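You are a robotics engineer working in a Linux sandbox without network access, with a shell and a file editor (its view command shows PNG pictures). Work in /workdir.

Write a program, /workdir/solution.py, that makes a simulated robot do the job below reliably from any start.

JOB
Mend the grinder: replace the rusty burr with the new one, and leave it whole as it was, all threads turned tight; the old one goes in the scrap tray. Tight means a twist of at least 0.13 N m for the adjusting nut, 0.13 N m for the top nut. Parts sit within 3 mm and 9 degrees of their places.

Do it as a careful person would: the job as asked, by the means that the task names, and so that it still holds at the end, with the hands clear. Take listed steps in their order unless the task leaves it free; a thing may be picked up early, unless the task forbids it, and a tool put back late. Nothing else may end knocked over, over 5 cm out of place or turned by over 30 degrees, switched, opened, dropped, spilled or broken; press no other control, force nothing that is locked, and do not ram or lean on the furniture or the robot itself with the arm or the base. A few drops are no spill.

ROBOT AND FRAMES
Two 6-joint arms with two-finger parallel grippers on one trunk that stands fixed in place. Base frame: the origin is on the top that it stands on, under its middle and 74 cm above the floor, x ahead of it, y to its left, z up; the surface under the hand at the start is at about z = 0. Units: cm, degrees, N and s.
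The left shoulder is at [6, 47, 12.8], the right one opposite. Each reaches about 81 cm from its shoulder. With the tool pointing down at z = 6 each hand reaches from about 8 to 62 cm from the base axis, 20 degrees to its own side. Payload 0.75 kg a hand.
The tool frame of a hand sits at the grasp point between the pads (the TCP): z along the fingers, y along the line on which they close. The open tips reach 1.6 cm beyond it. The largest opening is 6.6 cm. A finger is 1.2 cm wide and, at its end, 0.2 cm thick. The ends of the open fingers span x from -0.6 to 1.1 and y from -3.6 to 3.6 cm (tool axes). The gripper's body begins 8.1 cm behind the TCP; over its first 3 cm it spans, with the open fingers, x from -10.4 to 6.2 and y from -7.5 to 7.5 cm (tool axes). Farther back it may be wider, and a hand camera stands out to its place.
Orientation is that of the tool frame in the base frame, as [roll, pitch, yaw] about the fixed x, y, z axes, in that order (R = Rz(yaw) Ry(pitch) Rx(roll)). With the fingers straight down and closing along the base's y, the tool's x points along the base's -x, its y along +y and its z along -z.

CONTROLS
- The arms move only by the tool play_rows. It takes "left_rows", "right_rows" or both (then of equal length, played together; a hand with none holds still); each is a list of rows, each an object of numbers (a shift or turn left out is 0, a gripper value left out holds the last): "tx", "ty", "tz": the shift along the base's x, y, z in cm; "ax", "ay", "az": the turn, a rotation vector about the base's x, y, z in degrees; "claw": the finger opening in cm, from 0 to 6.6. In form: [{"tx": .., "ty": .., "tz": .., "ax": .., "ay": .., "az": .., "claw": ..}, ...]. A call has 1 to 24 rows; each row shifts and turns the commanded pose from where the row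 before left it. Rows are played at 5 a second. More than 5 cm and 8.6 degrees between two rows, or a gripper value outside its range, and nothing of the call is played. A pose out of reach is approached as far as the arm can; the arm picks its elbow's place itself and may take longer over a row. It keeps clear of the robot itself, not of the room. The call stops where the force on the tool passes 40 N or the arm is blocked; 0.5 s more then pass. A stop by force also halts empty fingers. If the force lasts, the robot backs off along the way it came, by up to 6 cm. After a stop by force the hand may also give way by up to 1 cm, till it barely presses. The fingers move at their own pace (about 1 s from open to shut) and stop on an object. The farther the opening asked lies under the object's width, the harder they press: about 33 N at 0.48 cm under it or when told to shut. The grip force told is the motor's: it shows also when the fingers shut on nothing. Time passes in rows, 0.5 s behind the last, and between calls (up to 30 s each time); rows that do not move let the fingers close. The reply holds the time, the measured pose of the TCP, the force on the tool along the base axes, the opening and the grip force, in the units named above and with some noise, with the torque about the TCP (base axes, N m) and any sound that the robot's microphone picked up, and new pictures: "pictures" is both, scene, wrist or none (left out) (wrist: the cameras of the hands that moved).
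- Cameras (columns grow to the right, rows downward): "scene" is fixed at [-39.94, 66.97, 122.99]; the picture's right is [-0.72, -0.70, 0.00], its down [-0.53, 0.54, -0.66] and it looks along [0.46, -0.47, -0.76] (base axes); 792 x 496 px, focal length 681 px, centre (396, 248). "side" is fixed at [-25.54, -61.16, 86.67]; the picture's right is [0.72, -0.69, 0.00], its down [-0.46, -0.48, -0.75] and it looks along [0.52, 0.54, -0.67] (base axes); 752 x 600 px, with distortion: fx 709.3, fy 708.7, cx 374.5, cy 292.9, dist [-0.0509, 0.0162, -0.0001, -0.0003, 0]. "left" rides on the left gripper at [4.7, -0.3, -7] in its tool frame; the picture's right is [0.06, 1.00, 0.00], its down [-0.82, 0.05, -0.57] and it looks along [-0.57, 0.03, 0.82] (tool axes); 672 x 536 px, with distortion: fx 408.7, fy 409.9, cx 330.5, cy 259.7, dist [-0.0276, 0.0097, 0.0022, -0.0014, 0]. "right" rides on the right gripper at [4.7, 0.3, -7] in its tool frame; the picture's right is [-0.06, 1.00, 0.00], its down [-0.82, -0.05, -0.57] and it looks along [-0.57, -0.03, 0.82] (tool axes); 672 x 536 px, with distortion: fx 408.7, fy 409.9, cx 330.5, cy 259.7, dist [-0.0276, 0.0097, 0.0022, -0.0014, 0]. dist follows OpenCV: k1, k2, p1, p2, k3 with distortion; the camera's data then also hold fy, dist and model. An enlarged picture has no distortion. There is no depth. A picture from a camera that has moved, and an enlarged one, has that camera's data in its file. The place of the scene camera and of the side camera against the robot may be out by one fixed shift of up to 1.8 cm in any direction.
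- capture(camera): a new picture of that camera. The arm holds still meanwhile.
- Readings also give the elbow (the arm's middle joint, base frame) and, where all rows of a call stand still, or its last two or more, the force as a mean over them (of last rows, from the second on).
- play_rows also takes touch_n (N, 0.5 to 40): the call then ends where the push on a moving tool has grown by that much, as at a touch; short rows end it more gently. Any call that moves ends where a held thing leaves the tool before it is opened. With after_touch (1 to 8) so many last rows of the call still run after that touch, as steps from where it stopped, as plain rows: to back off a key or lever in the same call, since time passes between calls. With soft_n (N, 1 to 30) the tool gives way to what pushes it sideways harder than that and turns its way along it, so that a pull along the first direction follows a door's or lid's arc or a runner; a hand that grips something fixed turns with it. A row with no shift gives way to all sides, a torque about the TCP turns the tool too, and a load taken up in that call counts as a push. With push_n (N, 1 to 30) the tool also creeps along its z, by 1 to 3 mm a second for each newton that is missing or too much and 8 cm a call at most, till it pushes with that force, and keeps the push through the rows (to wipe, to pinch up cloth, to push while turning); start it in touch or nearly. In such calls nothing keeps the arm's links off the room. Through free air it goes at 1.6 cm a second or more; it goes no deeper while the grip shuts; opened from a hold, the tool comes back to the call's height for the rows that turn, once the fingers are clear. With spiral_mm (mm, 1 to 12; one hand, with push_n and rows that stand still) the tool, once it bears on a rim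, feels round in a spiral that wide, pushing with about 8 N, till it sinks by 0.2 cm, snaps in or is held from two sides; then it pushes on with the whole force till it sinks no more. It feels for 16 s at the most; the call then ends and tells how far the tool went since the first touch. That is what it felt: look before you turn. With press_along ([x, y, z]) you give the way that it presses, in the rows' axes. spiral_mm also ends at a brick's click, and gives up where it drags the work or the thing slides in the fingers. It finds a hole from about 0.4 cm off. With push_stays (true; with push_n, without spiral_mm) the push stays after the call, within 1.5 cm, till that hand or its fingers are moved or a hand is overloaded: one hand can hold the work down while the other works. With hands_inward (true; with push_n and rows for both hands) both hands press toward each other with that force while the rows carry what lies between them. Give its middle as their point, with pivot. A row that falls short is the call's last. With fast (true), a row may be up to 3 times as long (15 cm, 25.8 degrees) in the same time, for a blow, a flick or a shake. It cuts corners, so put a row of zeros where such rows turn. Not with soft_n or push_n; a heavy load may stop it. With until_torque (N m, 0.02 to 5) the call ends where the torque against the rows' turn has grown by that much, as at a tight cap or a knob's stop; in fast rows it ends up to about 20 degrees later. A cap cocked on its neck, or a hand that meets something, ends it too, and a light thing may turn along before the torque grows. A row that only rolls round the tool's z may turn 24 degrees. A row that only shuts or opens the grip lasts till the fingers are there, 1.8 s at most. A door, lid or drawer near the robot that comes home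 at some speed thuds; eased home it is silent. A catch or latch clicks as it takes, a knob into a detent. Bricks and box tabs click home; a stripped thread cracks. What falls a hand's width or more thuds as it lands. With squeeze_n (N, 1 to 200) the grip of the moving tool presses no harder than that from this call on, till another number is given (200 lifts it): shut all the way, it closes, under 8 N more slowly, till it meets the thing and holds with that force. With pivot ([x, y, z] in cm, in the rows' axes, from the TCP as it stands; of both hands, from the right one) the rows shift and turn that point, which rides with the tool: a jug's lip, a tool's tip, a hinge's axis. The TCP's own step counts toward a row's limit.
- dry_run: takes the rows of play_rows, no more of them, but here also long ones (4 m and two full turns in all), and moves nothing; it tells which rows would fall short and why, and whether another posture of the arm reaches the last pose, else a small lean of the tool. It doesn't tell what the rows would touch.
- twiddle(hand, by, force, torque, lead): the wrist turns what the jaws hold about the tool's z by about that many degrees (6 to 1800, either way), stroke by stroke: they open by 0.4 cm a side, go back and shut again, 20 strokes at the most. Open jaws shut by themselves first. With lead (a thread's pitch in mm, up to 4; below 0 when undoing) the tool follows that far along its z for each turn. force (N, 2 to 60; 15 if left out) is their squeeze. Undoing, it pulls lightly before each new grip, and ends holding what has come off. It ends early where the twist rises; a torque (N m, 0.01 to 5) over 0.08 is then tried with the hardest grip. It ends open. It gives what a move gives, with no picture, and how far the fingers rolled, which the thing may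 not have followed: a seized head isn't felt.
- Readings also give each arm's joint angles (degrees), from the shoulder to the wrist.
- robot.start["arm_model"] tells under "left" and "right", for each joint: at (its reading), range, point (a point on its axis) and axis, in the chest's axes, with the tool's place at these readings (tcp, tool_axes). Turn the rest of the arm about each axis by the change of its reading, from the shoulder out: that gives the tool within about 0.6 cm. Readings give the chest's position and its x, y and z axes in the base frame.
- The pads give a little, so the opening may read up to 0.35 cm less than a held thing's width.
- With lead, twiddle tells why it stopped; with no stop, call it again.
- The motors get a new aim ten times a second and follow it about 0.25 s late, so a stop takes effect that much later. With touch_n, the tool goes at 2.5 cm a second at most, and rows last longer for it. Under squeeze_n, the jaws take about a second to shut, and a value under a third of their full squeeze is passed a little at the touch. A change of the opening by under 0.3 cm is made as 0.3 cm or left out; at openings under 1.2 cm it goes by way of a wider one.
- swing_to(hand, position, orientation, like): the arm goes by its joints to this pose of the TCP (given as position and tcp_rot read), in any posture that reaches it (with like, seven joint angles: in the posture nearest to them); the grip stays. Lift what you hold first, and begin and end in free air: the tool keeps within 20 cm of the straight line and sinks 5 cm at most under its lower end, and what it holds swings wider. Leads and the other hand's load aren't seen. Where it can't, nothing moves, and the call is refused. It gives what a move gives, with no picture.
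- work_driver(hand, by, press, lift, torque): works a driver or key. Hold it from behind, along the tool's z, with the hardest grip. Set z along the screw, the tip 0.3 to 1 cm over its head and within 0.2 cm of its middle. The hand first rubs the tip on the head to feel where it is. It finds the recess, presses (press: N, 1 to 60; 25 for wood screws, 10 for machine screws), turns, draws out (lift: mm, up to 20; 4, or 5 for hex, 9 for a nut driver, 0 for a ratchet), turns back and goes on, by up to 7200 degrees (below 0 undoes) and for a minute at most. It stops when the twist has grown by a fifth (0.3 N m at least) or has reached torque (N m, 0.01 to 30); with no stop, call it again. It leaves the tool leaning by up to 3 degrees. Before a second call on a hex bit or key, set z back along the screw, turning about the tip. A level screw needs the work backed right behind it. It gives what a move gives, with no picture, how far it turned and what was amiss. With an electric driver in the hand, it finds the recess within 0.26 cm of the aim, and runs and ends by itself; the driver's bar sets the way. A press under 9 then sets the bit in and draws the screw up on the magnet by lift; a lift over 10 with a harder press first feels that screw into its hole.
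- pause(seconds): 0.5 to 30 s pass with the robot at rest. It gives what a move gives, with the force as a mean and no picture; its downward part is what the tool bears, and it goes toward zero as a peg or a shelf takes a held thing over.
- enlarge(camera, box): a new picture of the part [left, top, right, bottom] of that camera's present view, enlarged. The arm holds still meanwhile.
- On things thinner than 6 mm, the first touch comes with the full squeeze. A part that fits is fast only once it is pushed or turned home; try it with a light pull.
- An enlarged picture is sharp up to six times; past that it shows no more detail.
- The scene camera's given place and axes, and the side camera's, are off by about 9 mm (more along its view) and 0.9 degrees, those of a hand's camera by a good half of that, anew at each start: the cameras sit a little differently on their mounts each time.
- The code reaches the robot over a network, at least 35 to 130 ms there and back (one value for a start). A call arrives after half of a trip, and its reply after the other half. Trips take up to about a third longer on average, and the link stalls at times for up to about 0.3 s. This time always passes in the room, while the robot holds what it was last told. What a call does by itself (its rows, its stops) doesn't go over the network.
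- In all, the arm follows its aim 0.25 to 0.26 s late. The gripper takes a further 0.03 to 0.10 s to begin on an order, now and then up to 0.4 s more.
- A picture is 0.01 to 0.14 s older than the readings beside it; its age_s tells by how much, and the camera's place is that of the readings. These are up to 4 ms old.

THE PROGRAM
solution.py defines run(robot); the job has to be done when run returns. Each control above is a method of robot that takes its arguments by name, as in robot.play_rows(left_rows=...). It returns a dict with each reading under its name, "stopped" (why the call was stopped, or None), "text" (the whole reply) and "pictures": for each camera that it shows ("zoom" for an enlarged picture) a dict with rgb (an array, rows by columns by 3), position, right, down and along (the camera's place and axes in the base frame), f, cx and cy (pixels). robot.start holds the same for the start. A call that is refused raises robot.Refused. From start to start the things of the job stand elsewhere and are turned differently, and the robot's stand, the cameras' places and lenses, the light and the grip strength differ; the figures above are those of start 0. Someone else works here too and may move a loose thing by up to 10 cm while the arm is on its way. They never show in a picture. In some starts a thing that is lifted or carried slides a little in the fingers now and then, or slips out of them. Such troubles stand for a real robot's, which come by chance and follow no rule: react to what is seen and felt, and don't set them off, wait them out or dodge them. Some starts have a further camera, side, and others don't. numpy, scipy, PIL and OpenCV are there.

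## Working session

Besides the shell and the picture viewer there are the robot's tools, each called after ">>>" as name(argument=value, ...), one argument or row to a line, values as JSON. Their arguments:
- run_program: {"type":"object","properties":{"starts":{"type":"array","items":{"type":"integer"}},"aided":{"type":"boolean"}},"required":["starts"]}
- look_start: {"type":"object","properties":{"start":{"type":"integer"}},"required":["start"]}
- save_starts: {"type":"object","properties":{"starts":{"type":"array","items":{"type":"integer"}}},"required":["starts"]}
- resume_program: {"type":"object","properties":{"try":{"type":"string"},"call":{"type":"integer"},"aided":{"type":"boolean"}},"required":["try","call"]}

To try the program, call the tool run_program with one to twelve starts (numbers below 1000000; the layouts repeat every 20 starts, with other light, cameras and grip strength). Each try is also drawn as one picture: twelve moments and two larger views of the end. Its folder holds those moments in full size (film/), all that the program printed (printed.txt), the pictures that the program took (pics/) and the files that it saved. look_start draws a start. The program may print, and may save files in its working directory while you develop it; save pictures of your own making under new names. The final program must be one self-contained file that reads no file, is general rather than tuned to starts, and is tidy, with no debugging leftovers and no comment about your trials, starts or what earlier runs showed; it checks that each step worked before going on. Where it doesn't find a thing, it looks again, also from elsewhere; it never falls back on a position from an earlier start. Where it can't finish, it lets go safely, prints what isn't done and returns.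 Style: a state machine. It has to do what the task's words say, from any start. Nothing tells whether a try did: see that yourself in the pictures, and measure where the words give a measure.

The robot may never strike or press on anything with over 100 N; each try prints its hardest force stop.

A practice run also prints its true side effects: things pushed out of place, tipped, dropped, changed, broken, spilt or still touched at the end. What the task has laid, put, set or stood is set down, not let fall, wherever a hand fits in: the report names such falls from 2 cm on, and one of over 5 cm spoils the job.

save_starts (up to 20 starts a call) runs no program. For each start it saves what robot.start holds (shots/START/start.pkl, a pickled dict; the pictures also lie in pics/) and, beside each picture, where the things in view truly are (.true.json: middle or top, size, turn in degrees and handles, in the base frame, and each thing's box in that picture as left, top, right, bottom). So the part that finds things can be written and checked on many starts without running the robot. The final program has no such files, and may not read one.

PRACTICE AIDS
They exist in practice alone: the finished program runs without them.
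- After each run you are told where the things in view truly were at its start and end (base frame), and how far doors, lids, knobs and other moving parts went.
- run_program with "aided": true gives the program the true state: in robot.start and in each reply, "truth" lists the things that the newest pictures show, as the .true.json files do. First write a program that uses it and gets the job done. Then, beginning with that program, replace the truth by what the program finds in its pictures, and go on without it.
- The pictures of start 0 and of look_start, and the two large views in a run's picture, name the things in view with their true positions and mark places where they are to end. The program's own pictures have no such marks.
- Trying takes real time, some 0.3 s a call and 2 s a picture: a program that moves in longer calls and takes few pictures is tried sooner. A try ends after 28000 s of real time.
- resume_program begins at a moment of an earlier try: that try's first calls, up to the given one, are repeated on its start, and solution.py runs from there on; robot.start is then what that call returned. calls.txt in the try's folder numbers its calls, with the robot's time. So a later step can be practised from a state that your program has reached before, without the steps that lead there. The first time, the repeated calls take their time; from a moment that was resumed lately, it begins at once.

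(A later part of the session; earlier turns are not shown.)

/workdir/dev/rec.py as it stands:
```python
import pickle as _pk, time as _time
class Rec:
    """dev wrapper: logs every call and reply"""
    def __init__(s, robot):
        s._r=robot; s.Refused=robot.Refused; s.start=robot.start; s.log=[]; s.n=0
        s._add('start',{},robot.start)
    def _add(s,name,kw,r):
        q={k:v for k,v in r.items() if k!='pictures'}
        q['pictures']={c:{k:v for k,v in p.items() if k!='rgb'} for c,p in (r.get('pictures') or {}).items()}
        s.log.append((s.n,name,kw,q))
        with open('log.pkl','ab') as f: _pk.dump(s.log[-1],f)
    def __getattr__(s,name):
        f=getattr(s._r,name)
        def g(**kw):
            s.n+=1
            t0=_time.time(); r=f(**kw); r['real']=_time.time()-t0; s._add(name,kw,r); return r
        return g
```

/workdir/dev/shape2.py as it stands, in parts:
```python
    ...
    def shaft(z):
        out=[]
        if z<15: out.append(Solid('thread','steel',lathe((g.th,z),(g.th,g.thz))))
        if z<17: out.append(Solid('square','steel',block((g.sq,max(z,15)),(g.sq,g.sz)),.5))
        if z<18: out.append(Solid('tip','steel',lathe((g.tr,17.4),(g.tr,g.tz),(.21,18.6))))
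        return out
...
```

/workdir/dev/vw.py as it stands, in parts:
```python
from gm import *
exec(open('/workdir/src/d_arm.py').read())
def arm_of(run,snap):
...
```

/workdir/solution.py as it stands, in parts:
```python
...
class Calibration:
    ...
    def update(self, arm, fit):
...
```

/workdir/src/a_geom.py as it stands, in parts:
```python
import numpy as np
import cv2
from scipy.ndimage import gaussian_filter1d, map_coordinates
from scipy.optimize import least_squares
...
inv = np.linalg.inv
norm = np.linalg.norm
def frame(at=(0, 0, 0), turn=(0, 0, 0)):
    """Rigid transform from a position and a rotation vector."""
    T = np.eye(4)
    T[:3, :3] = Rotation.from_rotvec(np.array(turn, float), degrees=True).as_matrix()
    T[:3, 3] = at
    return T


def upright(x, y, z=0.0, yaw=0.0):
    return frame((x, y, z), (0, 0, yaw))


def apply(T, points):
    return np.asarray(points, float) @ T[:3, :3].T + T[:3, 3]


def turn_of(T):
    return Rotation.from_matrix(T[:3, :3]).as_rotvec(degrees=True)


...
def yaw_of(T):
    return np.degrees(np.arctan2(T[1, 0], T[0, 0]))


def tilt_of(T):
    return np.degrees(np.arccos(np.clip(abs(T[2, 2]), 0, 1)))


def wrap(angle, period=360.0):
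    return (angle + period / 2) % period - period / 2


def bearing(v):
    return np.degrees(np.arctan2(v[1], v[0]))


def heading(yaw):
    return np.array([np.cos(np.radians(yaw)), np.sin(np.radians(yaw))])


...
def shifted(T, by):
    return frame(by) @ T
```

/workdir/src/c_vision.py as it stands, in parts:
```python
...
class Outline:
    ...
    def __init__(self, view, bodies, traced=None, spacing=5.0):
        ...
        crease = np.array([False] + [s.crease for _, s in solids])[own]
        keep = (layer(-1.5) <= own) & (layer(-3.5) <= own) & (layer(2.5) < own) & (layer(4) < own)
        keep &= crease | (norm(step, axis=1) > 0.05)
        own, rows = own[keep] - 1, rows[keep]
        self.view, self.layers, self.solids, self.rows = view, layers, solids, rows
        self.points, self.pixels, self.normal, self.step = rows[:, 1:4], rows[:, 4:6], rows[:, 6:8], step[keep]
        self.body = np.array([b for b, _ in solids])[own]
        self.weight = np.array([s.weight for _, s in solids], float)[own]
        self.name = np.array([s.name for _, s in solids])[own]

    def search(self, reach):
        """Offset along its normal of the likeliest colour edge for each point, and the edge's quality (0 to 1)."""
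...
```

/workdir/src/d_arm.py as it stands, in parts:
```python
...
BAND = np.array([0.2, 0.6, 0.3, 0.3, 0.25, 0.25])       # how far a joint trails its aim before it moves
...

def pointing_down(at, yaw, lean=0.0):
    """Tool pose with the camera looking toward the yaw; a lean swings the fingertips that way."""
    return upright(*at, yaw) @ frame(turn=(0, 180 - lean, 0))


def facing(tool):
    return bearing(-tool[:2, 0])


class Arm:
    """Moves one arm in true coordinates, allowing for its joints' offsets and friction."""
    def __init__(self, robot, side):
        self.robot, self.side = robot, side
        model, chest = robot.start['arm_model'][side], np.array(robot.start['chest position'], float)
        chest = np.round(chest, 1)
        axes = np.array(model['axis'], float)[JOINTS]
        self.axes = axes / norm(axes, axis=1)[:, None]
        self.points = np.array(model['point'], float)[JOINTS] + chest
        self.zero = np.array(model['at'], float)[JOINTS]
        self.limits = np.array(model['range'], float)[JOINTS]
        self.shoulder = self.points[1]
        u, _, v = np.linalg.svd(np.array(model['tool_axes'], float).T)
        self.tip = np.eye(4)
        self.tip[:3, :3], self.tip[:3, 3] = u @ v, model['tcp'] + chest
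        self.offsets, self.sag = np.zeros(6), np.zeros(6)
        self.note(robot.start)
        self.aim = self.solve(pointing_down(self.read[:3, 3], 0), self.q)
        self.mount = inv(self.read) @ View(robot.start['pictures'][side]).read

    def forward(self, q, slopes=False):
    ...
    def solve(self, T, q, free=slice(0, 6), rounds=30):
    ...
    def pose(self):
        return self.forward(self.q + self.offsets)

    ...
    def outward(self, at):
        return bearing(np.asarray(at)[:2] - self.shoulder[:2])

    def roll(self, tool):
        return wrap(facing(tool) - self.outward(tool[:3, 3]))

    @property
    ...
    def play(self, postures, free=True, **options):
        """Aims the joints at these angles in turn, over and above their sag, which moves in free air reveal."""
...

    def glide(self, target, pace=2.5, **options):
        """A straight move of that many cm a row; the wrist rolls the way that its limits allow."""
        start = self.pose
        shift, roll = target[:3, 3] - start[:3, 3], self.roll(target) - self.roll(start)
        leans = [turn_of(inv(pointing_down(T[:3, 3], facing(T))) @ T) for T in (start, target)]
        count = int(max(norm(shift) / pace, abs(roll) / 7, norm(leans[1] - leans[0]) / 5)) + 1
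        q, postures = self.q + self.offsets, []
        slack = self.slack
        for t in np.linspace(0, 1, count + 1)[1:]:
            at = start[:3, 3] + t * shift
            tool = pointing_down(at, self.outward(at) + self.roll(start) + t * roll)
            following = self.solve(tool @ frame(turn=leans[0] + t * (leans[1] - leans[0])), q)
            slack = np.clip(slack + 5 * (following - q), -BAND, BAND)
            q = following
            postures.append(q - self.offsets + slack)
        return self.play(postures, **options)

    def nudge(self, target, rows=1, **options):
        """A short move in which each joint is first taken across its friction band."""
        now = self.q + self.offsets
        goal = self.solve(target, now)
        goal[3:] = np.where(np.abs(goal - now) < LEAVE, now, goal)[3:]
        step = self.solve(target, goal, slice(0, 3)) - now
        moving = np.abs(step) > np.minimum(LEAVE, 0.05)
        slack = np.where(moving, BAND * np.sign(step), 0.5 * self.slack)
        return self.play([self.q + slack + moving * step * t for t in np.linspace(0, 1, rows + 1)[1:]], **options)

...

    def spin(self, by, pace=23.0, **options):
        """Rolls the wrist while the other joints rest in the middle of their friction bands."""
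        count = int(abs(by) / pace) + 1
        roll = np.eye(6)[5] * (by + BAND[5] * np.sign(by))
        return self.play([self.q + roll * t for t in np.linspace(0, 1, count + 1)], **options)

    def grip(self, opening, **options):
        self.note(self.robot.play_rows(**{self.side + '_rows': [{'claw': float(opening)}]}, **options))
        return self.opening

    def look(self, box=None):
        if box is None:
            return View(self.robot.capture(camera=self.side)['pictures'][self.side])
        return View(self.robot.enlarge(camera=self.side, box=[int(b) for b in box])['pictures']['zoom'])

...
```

```bash
cd /workdir && cp -r src src_old && python - <<'E'
import re
s=open('src/a_geom.py').read()
s=s.replace("import numpy as np\nimport cv2\n","from collections import namedtuple\n\nimport cv2\nimport numpy as np\n")
s=s.rstrip()+'''


def levelled(T):
    return upright(*T[:3, 3], yaw_of(T))


def lattice(centre, reach, step):
    line = np.arange(-round(reach / step), round(reach / step) + 1) * step
    return np.stack(np.meshgrid(line, line), -1).reshape(-1, 2) + centre


'''
open('src/a_geom.py','w').write(s)
E
cat > src/b_model.py <<'E'
# ---------------------------------------------------------------- shapes

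PAINT = dict(table=(175, 163, 130), wood=(115, 70, 38), red=(150, 42, 34), iron=(52, 51, 50), brass=(135, 95, 20),
             blue=(62, 86, 94), steel=(140, 135, 120), rust=(105, 62, 36), green=(62, 98, 58), black=(24, 23, 20))

# A convex piece. Its outline counts with that weight; a crease shows even against its own paint.
Solid = namedtuple('Solid', 'name paint points weight crease', defaults=(1.0, False))

# A part of the grinder: the height of its seat, its own height, its width where it is gripped, the height of the
# fingertips on it, the turn after which it fits again (0: any), and the pitch and length of its thread.
Part = namedtuple('Part', 'shape seat height width tips period pitch thread', defaults=(0, 0.0, 0.0))


def lathe(*profile, at=(0, 0)):
    """Points of a turned shape from (radius, z) pairs."""
    ring = np.array([heading(a) for a in np.arange(0, 360, 5.0)])
    return np.concatenate([np.c_[r * ring + at, np.full(len(ring), z)] for r, z in profile])


def block(*profile, corner=0.0):
    """Points of a square shape from (half width, z) pairs."""
    angles = np.add.outer(np.arange(4) * 90.0, np.linspace(0, 90, 5) if corner else [45.0])
    return np.array([[*((half - corner) * np.sign(heading(row.mean())) + corner * heading(a)), z]
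                     for half, z in profile for row in angles for a in row])


def placed(solids, T):
    return [solid._replace(points=apply(T, solid.points)) for solid in solids]


def radius_of(solids):
    return max(norm(solid.points[:, :2], axis=1).max() for solid in solids)


def fingers(opening):
    shape = np.array([(0.85, 0.2, 1.6), (0.85, -0.012, 1.6), (-0.12, -0.015, 1.6), (1.76, 2.16, -2.9), (2.3, 9, -2.6),
                      (-2.95, 0.78, -6.1), (-2.95, 9, -6.1)]) + (0, opening / 2, 0)
    return [Solid('finger', 'black', shape * (1, side, 1)) for side in (1, -1)]


def burr_shape(paint):
    return [Solid('cone', paint, lathe((1.75, 0), (1.75, 0.3), (1.25, 2.0)), 0.5),
            Solid('neck', paint, lathe((1.25, 2.0), (1.25, 3.6)), 0.5),
            Solid('face', paint, lathe((1.25, 3.6)), 1, True),
            Solid('hole', 'black', block((0.65, 3.6)), 1, True)]


def crank_shape():
    x = np.linspace(1.1, 7.9, 10)
    y = 0.71 * np.sin((x - 1.27) / 7.2 * 2 * np.pi)
    across = [0.56 * heading(90 + np.degrees(np.arctan(slope))) for slope in np.gradient(y, x)]
    cuts = [[(*(p + side * d), z) for side in (-1, 1) for z in (0, 0.33)] for p, d in zip(np.c_[x, y], across)]
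    return [*[Solid('arm', 'iron', np.array(a + b)) for a, b in zip(cuts, cuts[1:])],
            Solid('arm', 'iron', lathe((0.98, 0), (0.98, 0.33), at=(8.5, 0))),
            Solid('hub', 'iron', lathe((1.3, 0), (1.3, 1.4))),
            Solid('hole', 'black', block((0.44, 1.4)), 1, True),
            Solid('stem', 'wood', lathe((0.55, 0.3), (0.65, 1.9), at=(8.5, 0)), 0),
            Solid('knob', 'wood', lathe((0.8, 1.7), (1.27, 2.14), (1.27, 3.28), (0.8, 3.7), at=(8.5, 0)))]


def ring_shape(paint, radius, height, hole):
    return [Solid('wall', paint, lathe((radius, 0), (radius, height)), 0.5),
            Solid('face', paint, lathe((radius, height)), 1, True), hole]


PARTS = {
    'rusty burr': Part(burr_shape('rust'), 8.2, 3.6, 2.5, 2.35, 90),
    'burr': Part(burr_shape('steel'), 8.2, 3.6, 2.5, 2.35, 90),
    'cover': Part([Solid('dome', 'red', lathe((5, 0.55), (5, 0.79), (3.9, 1.66), (3, 2.2))),
                   Solid('boss', 'red', lathe((1.575, 2.25), (1.575, 3.65)), 0.4, True),
                   Solid('hole', 'steel', lathe((0.655, 3.7)), 1, True)], 10.3, 3.7, 3.15, 2.6),
    'adjusting nut': Part(ring_shape('brass', 2.09, 1.1, Solid('hole', 'brass', lathe((0.66, 1.1)), 1, True)),
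                          14.0, 1.1, 4.2, 0.2, 0, 0.175, 1.1),
    'collar': Part(ring_shape('blue', 1.4, 0.9, Solid('hole', 'black', block((0.44, 0.9)), 1, True)),
                   15.1, 0.9, 2.8, 0.22, 90),
    'crank': Part(crank_shape(), 16.0, 1.4, 2.6, 0.3, 360),
    'top nut': Part([Solid('cap', 'brass', lathe((1.24, 0), (1.24, 1.2), (0.9, 1.77), (0.35, 1.98)))],
                    17.4, 2.0, 2.5, 0.22, 0, 0.1, 0.6)}
UPPER_PARTS = ['cover', 'adjusting nut', 'collar', 'crank', 'top nut']
TRAY = [Solid('tray', 'green', block((5.2, 0), (5.5, 2.2), corner=1.0))]
TRAY_FLOOR = 0.4
SHAFT_TOP = 18.6
BODY = [Solid('foot', 'wood', block((6.69, 0.1), (6.69, 1.05), corner=0.25)),
        Solid('box', 'wood', block((5.75, 0.9), (5.75, 6.6)), 0),
        Solid('plate', 'wood', block((6.36, 6.85), (6.36, 7.34), corner=0.25)),
        Solid('throat', 'iron', lathe((3, 7.4), (4.8, 10)), 0),
        Solid('hopper', 'iron', lathe((5, 10), (5, 10.8))),
        Solid('bowl', 'black', lathe((4.635, 10.8)), 1, True)]


def shape_of(name):
    return TRAY if name == 'tray' else PARTS[name].shape


def shaft_above(z):
    """What shows of the shaft over that height."""
    sections = [('big square', block, 0.6, 8.6, 11.6, 0), ('thread', lathe, 0.6, 11.8, 14.85, 1),
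                ('square', block, 0.4, 15.0, 17.27, 0.5), ('tip', lathe, 0.3, 17.4, 18.5, 1)]
    return [Solid(name, 'steel', form((half, max(low, z)), (half, high)), weight)
            for name, form, half, low, high, weight in sections if high > z + 0.1]


def grinder_shape(stack, heights):
    """The grinder with these parts on its shaft. Only what cannot rattle counts for its outline."""
    solids, top = list(BODY), 0
    for name in stack:
        part = PARTS[name]
        for solid in placed(part.shape, upright(0, 0, heights[name])):
            loose = solid.name in ('arm', 'knob', 'cone')
            solids += [] if solid.name == 'hole' else [solid._replace(weight=0.01 if loose else solid.weight)]
        top = heights[name] + part.height
    return solids + shaft_above(top)


E
python - <<'E'
s=open('/workdir/src/c_vision.py').read()
s=s.replace("""        self.name = np.array([s.name for _, s in solids])[own]
""","""        self.name = np.array([s.name for _, s in solids])[own]
        self.paint = np.array([s.paint for _, s in solids])[own]
""")
open('/workdir/src/c_vision.py','w').write(s)
s=open('/workdir/src/d_arm.py').read()
s=s.replace('''def pointing_down(at, yaw, lean=0.0):
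    """Tool pose with the camera looking toward the yaw; a lean swings the fingertips that way."""
    return upright(*at, yaw) @ frame(turn=(0, 180 - lean, 0))
''','''def pointing_down(at, yaw, lean=0.0):
    """Tool pose with the camera looking toward the yaw; a lean swings the fingertips that way."""
    return upright(*at, yaw) @ frame(turn=(0, 180 - lean, 0))
''')
s=s.replace('''        self.offsets, self.sag = np.zeros(6), np.zeros(6)
''','''        self.upper, self.fore, self.length = norm(np.diff([*self.points[[1, 2, 4]], self.tip[:3, 3]], axis=0), axis=1)
        self.handed = np.sign(self.axes[5, 2])
        self.offsets, self.sag = np.zeros(6), np.zeros(6)
''')
s=s.replace('''    def roll(self, tool):
        return wrap(facing(tool) - self.outward(tool[:3, 3]))
''','''    def attitude(self, tool):
        """The tool's lean (a rotation vector) and roll, reckoned from the arm's own plane."""
        own = upright(0, 0, 0, -self.outward(tool[:3, 3])) @ tool
        axis = np.cross((0, 0, -1), own[:3, 2])
        lean = axis * tilt_of(own) / max(norm(axis), 1e-9)
        return np.r_[lean[:2], facing(frame(turn=-lean) @ own)]

    def posed(self, at, attitude):
        lean = frame(turn=(*attitude[:2], 0))
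        return upright(*at, self.outward(at)) @ lean @ pointing_down((0, 0, 0), attitude[2])

    def wrist(self, tool):
        return apply(tool, (0, 0, -self.length))

    def spare(self, tool):
        """How much farther the arm could stretch from this pose."""
        return self.upper + self.fore - norm(self.wrist(tool) - self.shoulder)

    def reaches(self, tool):
        near = norm((self.wrist(tool) - self.shoulder)[:2]) < 18
        return self.spare(tool) > 1.5 and abs(self.attitude(tool)[2]) < 162 and not near

    def eased(self, tool):
        """The pose, leaning outward as far as it takes to reach it."""
        attitude = self.attitude(tool)
        while self.spare(tool) < 1.2 and attitude[1] > -70:
            attitude[1] -= 0.5
            tool = self.posed(tool[:3, 3], attitude)
        return tool

    def balls(self, tool, opening):
        """The hand and the forearm as balls: x, y, z and radius."""
        half = opening / 2
        hand = np.array([(0.3, half + 0.3, 1, 0.7), (0.2, half + 1, -1.5, 1.5), (-0.5, half + 2, -4.5, 2.5),
                         (0, 4.5, -10.5, 3.2), (3.8, 1.5, -9, 2.6), (-7.5, 2, -10.8, 3), (0, 1, -15, 5)])
        hand = np.r_[hand, hand * (1, -1, 1, 1)]
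        wrist = self.wrist(tool)
        span = wrist - self.shoulder
        rise = np.arcsin(span[2] / norm(span)) + np.arccos(min(norm(span) / (self.upper + self.fore), 1))
        elbow = self.shoulder + self.upper * np.r_[np.cos(rise) * heading(bearing(span)), np.sin(rise)]
        forearm = np.c_[np.linspace(wrist, elbow, 7), np.full(7, 3.8)]
        return np.r_[np.c_[apply(tool, hand[:, :3]), hand[:, 3]], forearm]
''')
a=s.index('    def glide('); b=s.index('    def nudge(')
s=s[:a]+'''    def glide(self, target, pace=3.0, **options):
        """A straight move of that many cm a row; the wrist rolls the way that its limits allow."""
        target = self.eased(target)
        start, end = (np.r_[T[:3, 3], self.attitude(T)] for T in (self.pose, target))
        change = end - start
        count = int(max(norm(change[:3]) / pace, norm(change[3:5]) / 5, abs(change[5]) / 7)) + 1
        q, slack, postures = self.q + self.offsets, self.slack, []
        for point in np.linspace(start, end, count + 1)[1:]:
            following = self.solve(self.eased(self.posed(point[:3], point[3:])), q)
            slack = np.clip(slack + 5 * (following - q), -BAND, BAND)
            q = following
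            postures.append(q - self.offsets + slack)
        return self.play(postures, **options)

'''+s[b:]
a=s.index('    def spin('); b=s.index('    def grip(')
s=s[:a]+'''    def spin(self, by, pace=23.0, sink=0.0, **options):
        """Turns the hand anticlockwise about its axis while the other joints rest, or press down by so many cm."""
        q = self.solve(shifted(self.pose, (0, 0, -sink)), self.q + self.offsets) - self.offsets
        roll = np.eye(6)[5] * self.handed * (by + BAND[5] * np.sign(by))
        return self.play([q + roll * t for t in np.linspace(0, 1, int(abs(by) / pace) + 2)], **options)

'''+s[b:]
open('/workdir/src/d_arm.py','w').write(s)
E
cat > dev/base2.py <<'E'
def truth(r): return {t['name']:t for t in r.get('truth',[])}
def show(A,t=''):
    P=A.pose; print(t,'t',A.reply['time'],'p',P[:3,3],'face %.1f tilt %.1f'%(facing(P),tilt_of(P)),'F',A.force,'M',A.moment,'w',A.opening,A.reply[A.side+'_grip_force'],A.reply['stopped'] or '')
def extra(r):
    return ' | '.join(l for l in r['text'].split('\n') if not l.startswith(('left_','right_','chest','time','left joints','right joints')))
E
cat > dev/e14.py <<'E'
def run(robot):
    robot=Rec(robot); arms=[Arm(robot,'left'),Arm(robot,'right')]; T=truth(robot.start)
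    for A,s in zip(arms,(1,-1)):
        at=(13,24*s,30)
        for k,f in enumerate((-130,-60,10)):
            if k: A.spin(70*s)
            else: A.glide(pointing_down(at,f*s))
            T.update(truth(robot.capture(camera=A.side))); show(A,'survey')
    rest=[A.pose for A in arms]
    c=np.array(T['top nut']['centre'][:2])
    near=min(arms,key=lambda A:norm(A.shoulder[:2]-c))
    for A,s in zip(arms,(1,-1)):
        if A is not near: A.glide(pointing_down((28,45*s,31),0))
    for A in (near,arms[near is arms[0]]):
        s=1 if A.side=='left' else -1; o=A.outward(c); far=max(0,norm(A.shoulder[:2]-c)-55)
        for roll,back,z in ((0,8,29),(-70,5,26),(70,5,26)):
            A.glide(pointing_down([*(c-back*heading(o+roll/(1+far/5))-far*heading(o)),z],o+roll/(1+far/5))); A.look(); show(A,'cal')
        for name,key in(('burr','centre'),('boxmill scrap','top')):
            p=np.array(T[name][key][:2])
            if A is not min(arms,key=lambda A:norm(A.shoulder[:2]-p)): continue
            o=A.outward(p); A.glide(pointing_down([*(p-3*heading(o)),26],o)); A.look(); show(A,name)
            if norm(p-c)>17 and norm(p)>15:
                A.glide(pointing_down([*(p-2*heading(o)),12],o)); A.look(); A.look((180,20,500,275)); A.spin(50); A.look(); A.glide(pointing_down([*(p-3*heading(o)),26],o))
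            elif name=='burr':
                C=A.forward(A.aim)
                for f in range(-90,91,30):
                    G=pointing_down([*p,4],f); w=turn_of(G@inv(C)); d=G[:3,3]-C[:3,3]
                    r=robot.dry_run(**{A.side+'_rows':[dict(tx=d[0],ty=d[1],ax=w[0],ay=w[1],az=w[2]),dict(tz=d[2])]}); print(f,{k:v for k,v in r.items() if k!='pictures'})
        A.glide(pointing_down((28,45*s,31),0)); show(A,'rest')
E
cat > dev/mk.sh <<'E'
#!/bin/bash
# mk.sh eN
cd /workdir
cat src/[a-e]_*.py dev/rec.py dev/base2.py dev/$1.py > solution.py
python -m py_compile solution.py
E
dev/mk.sh e14
```

```text
(no output)
```

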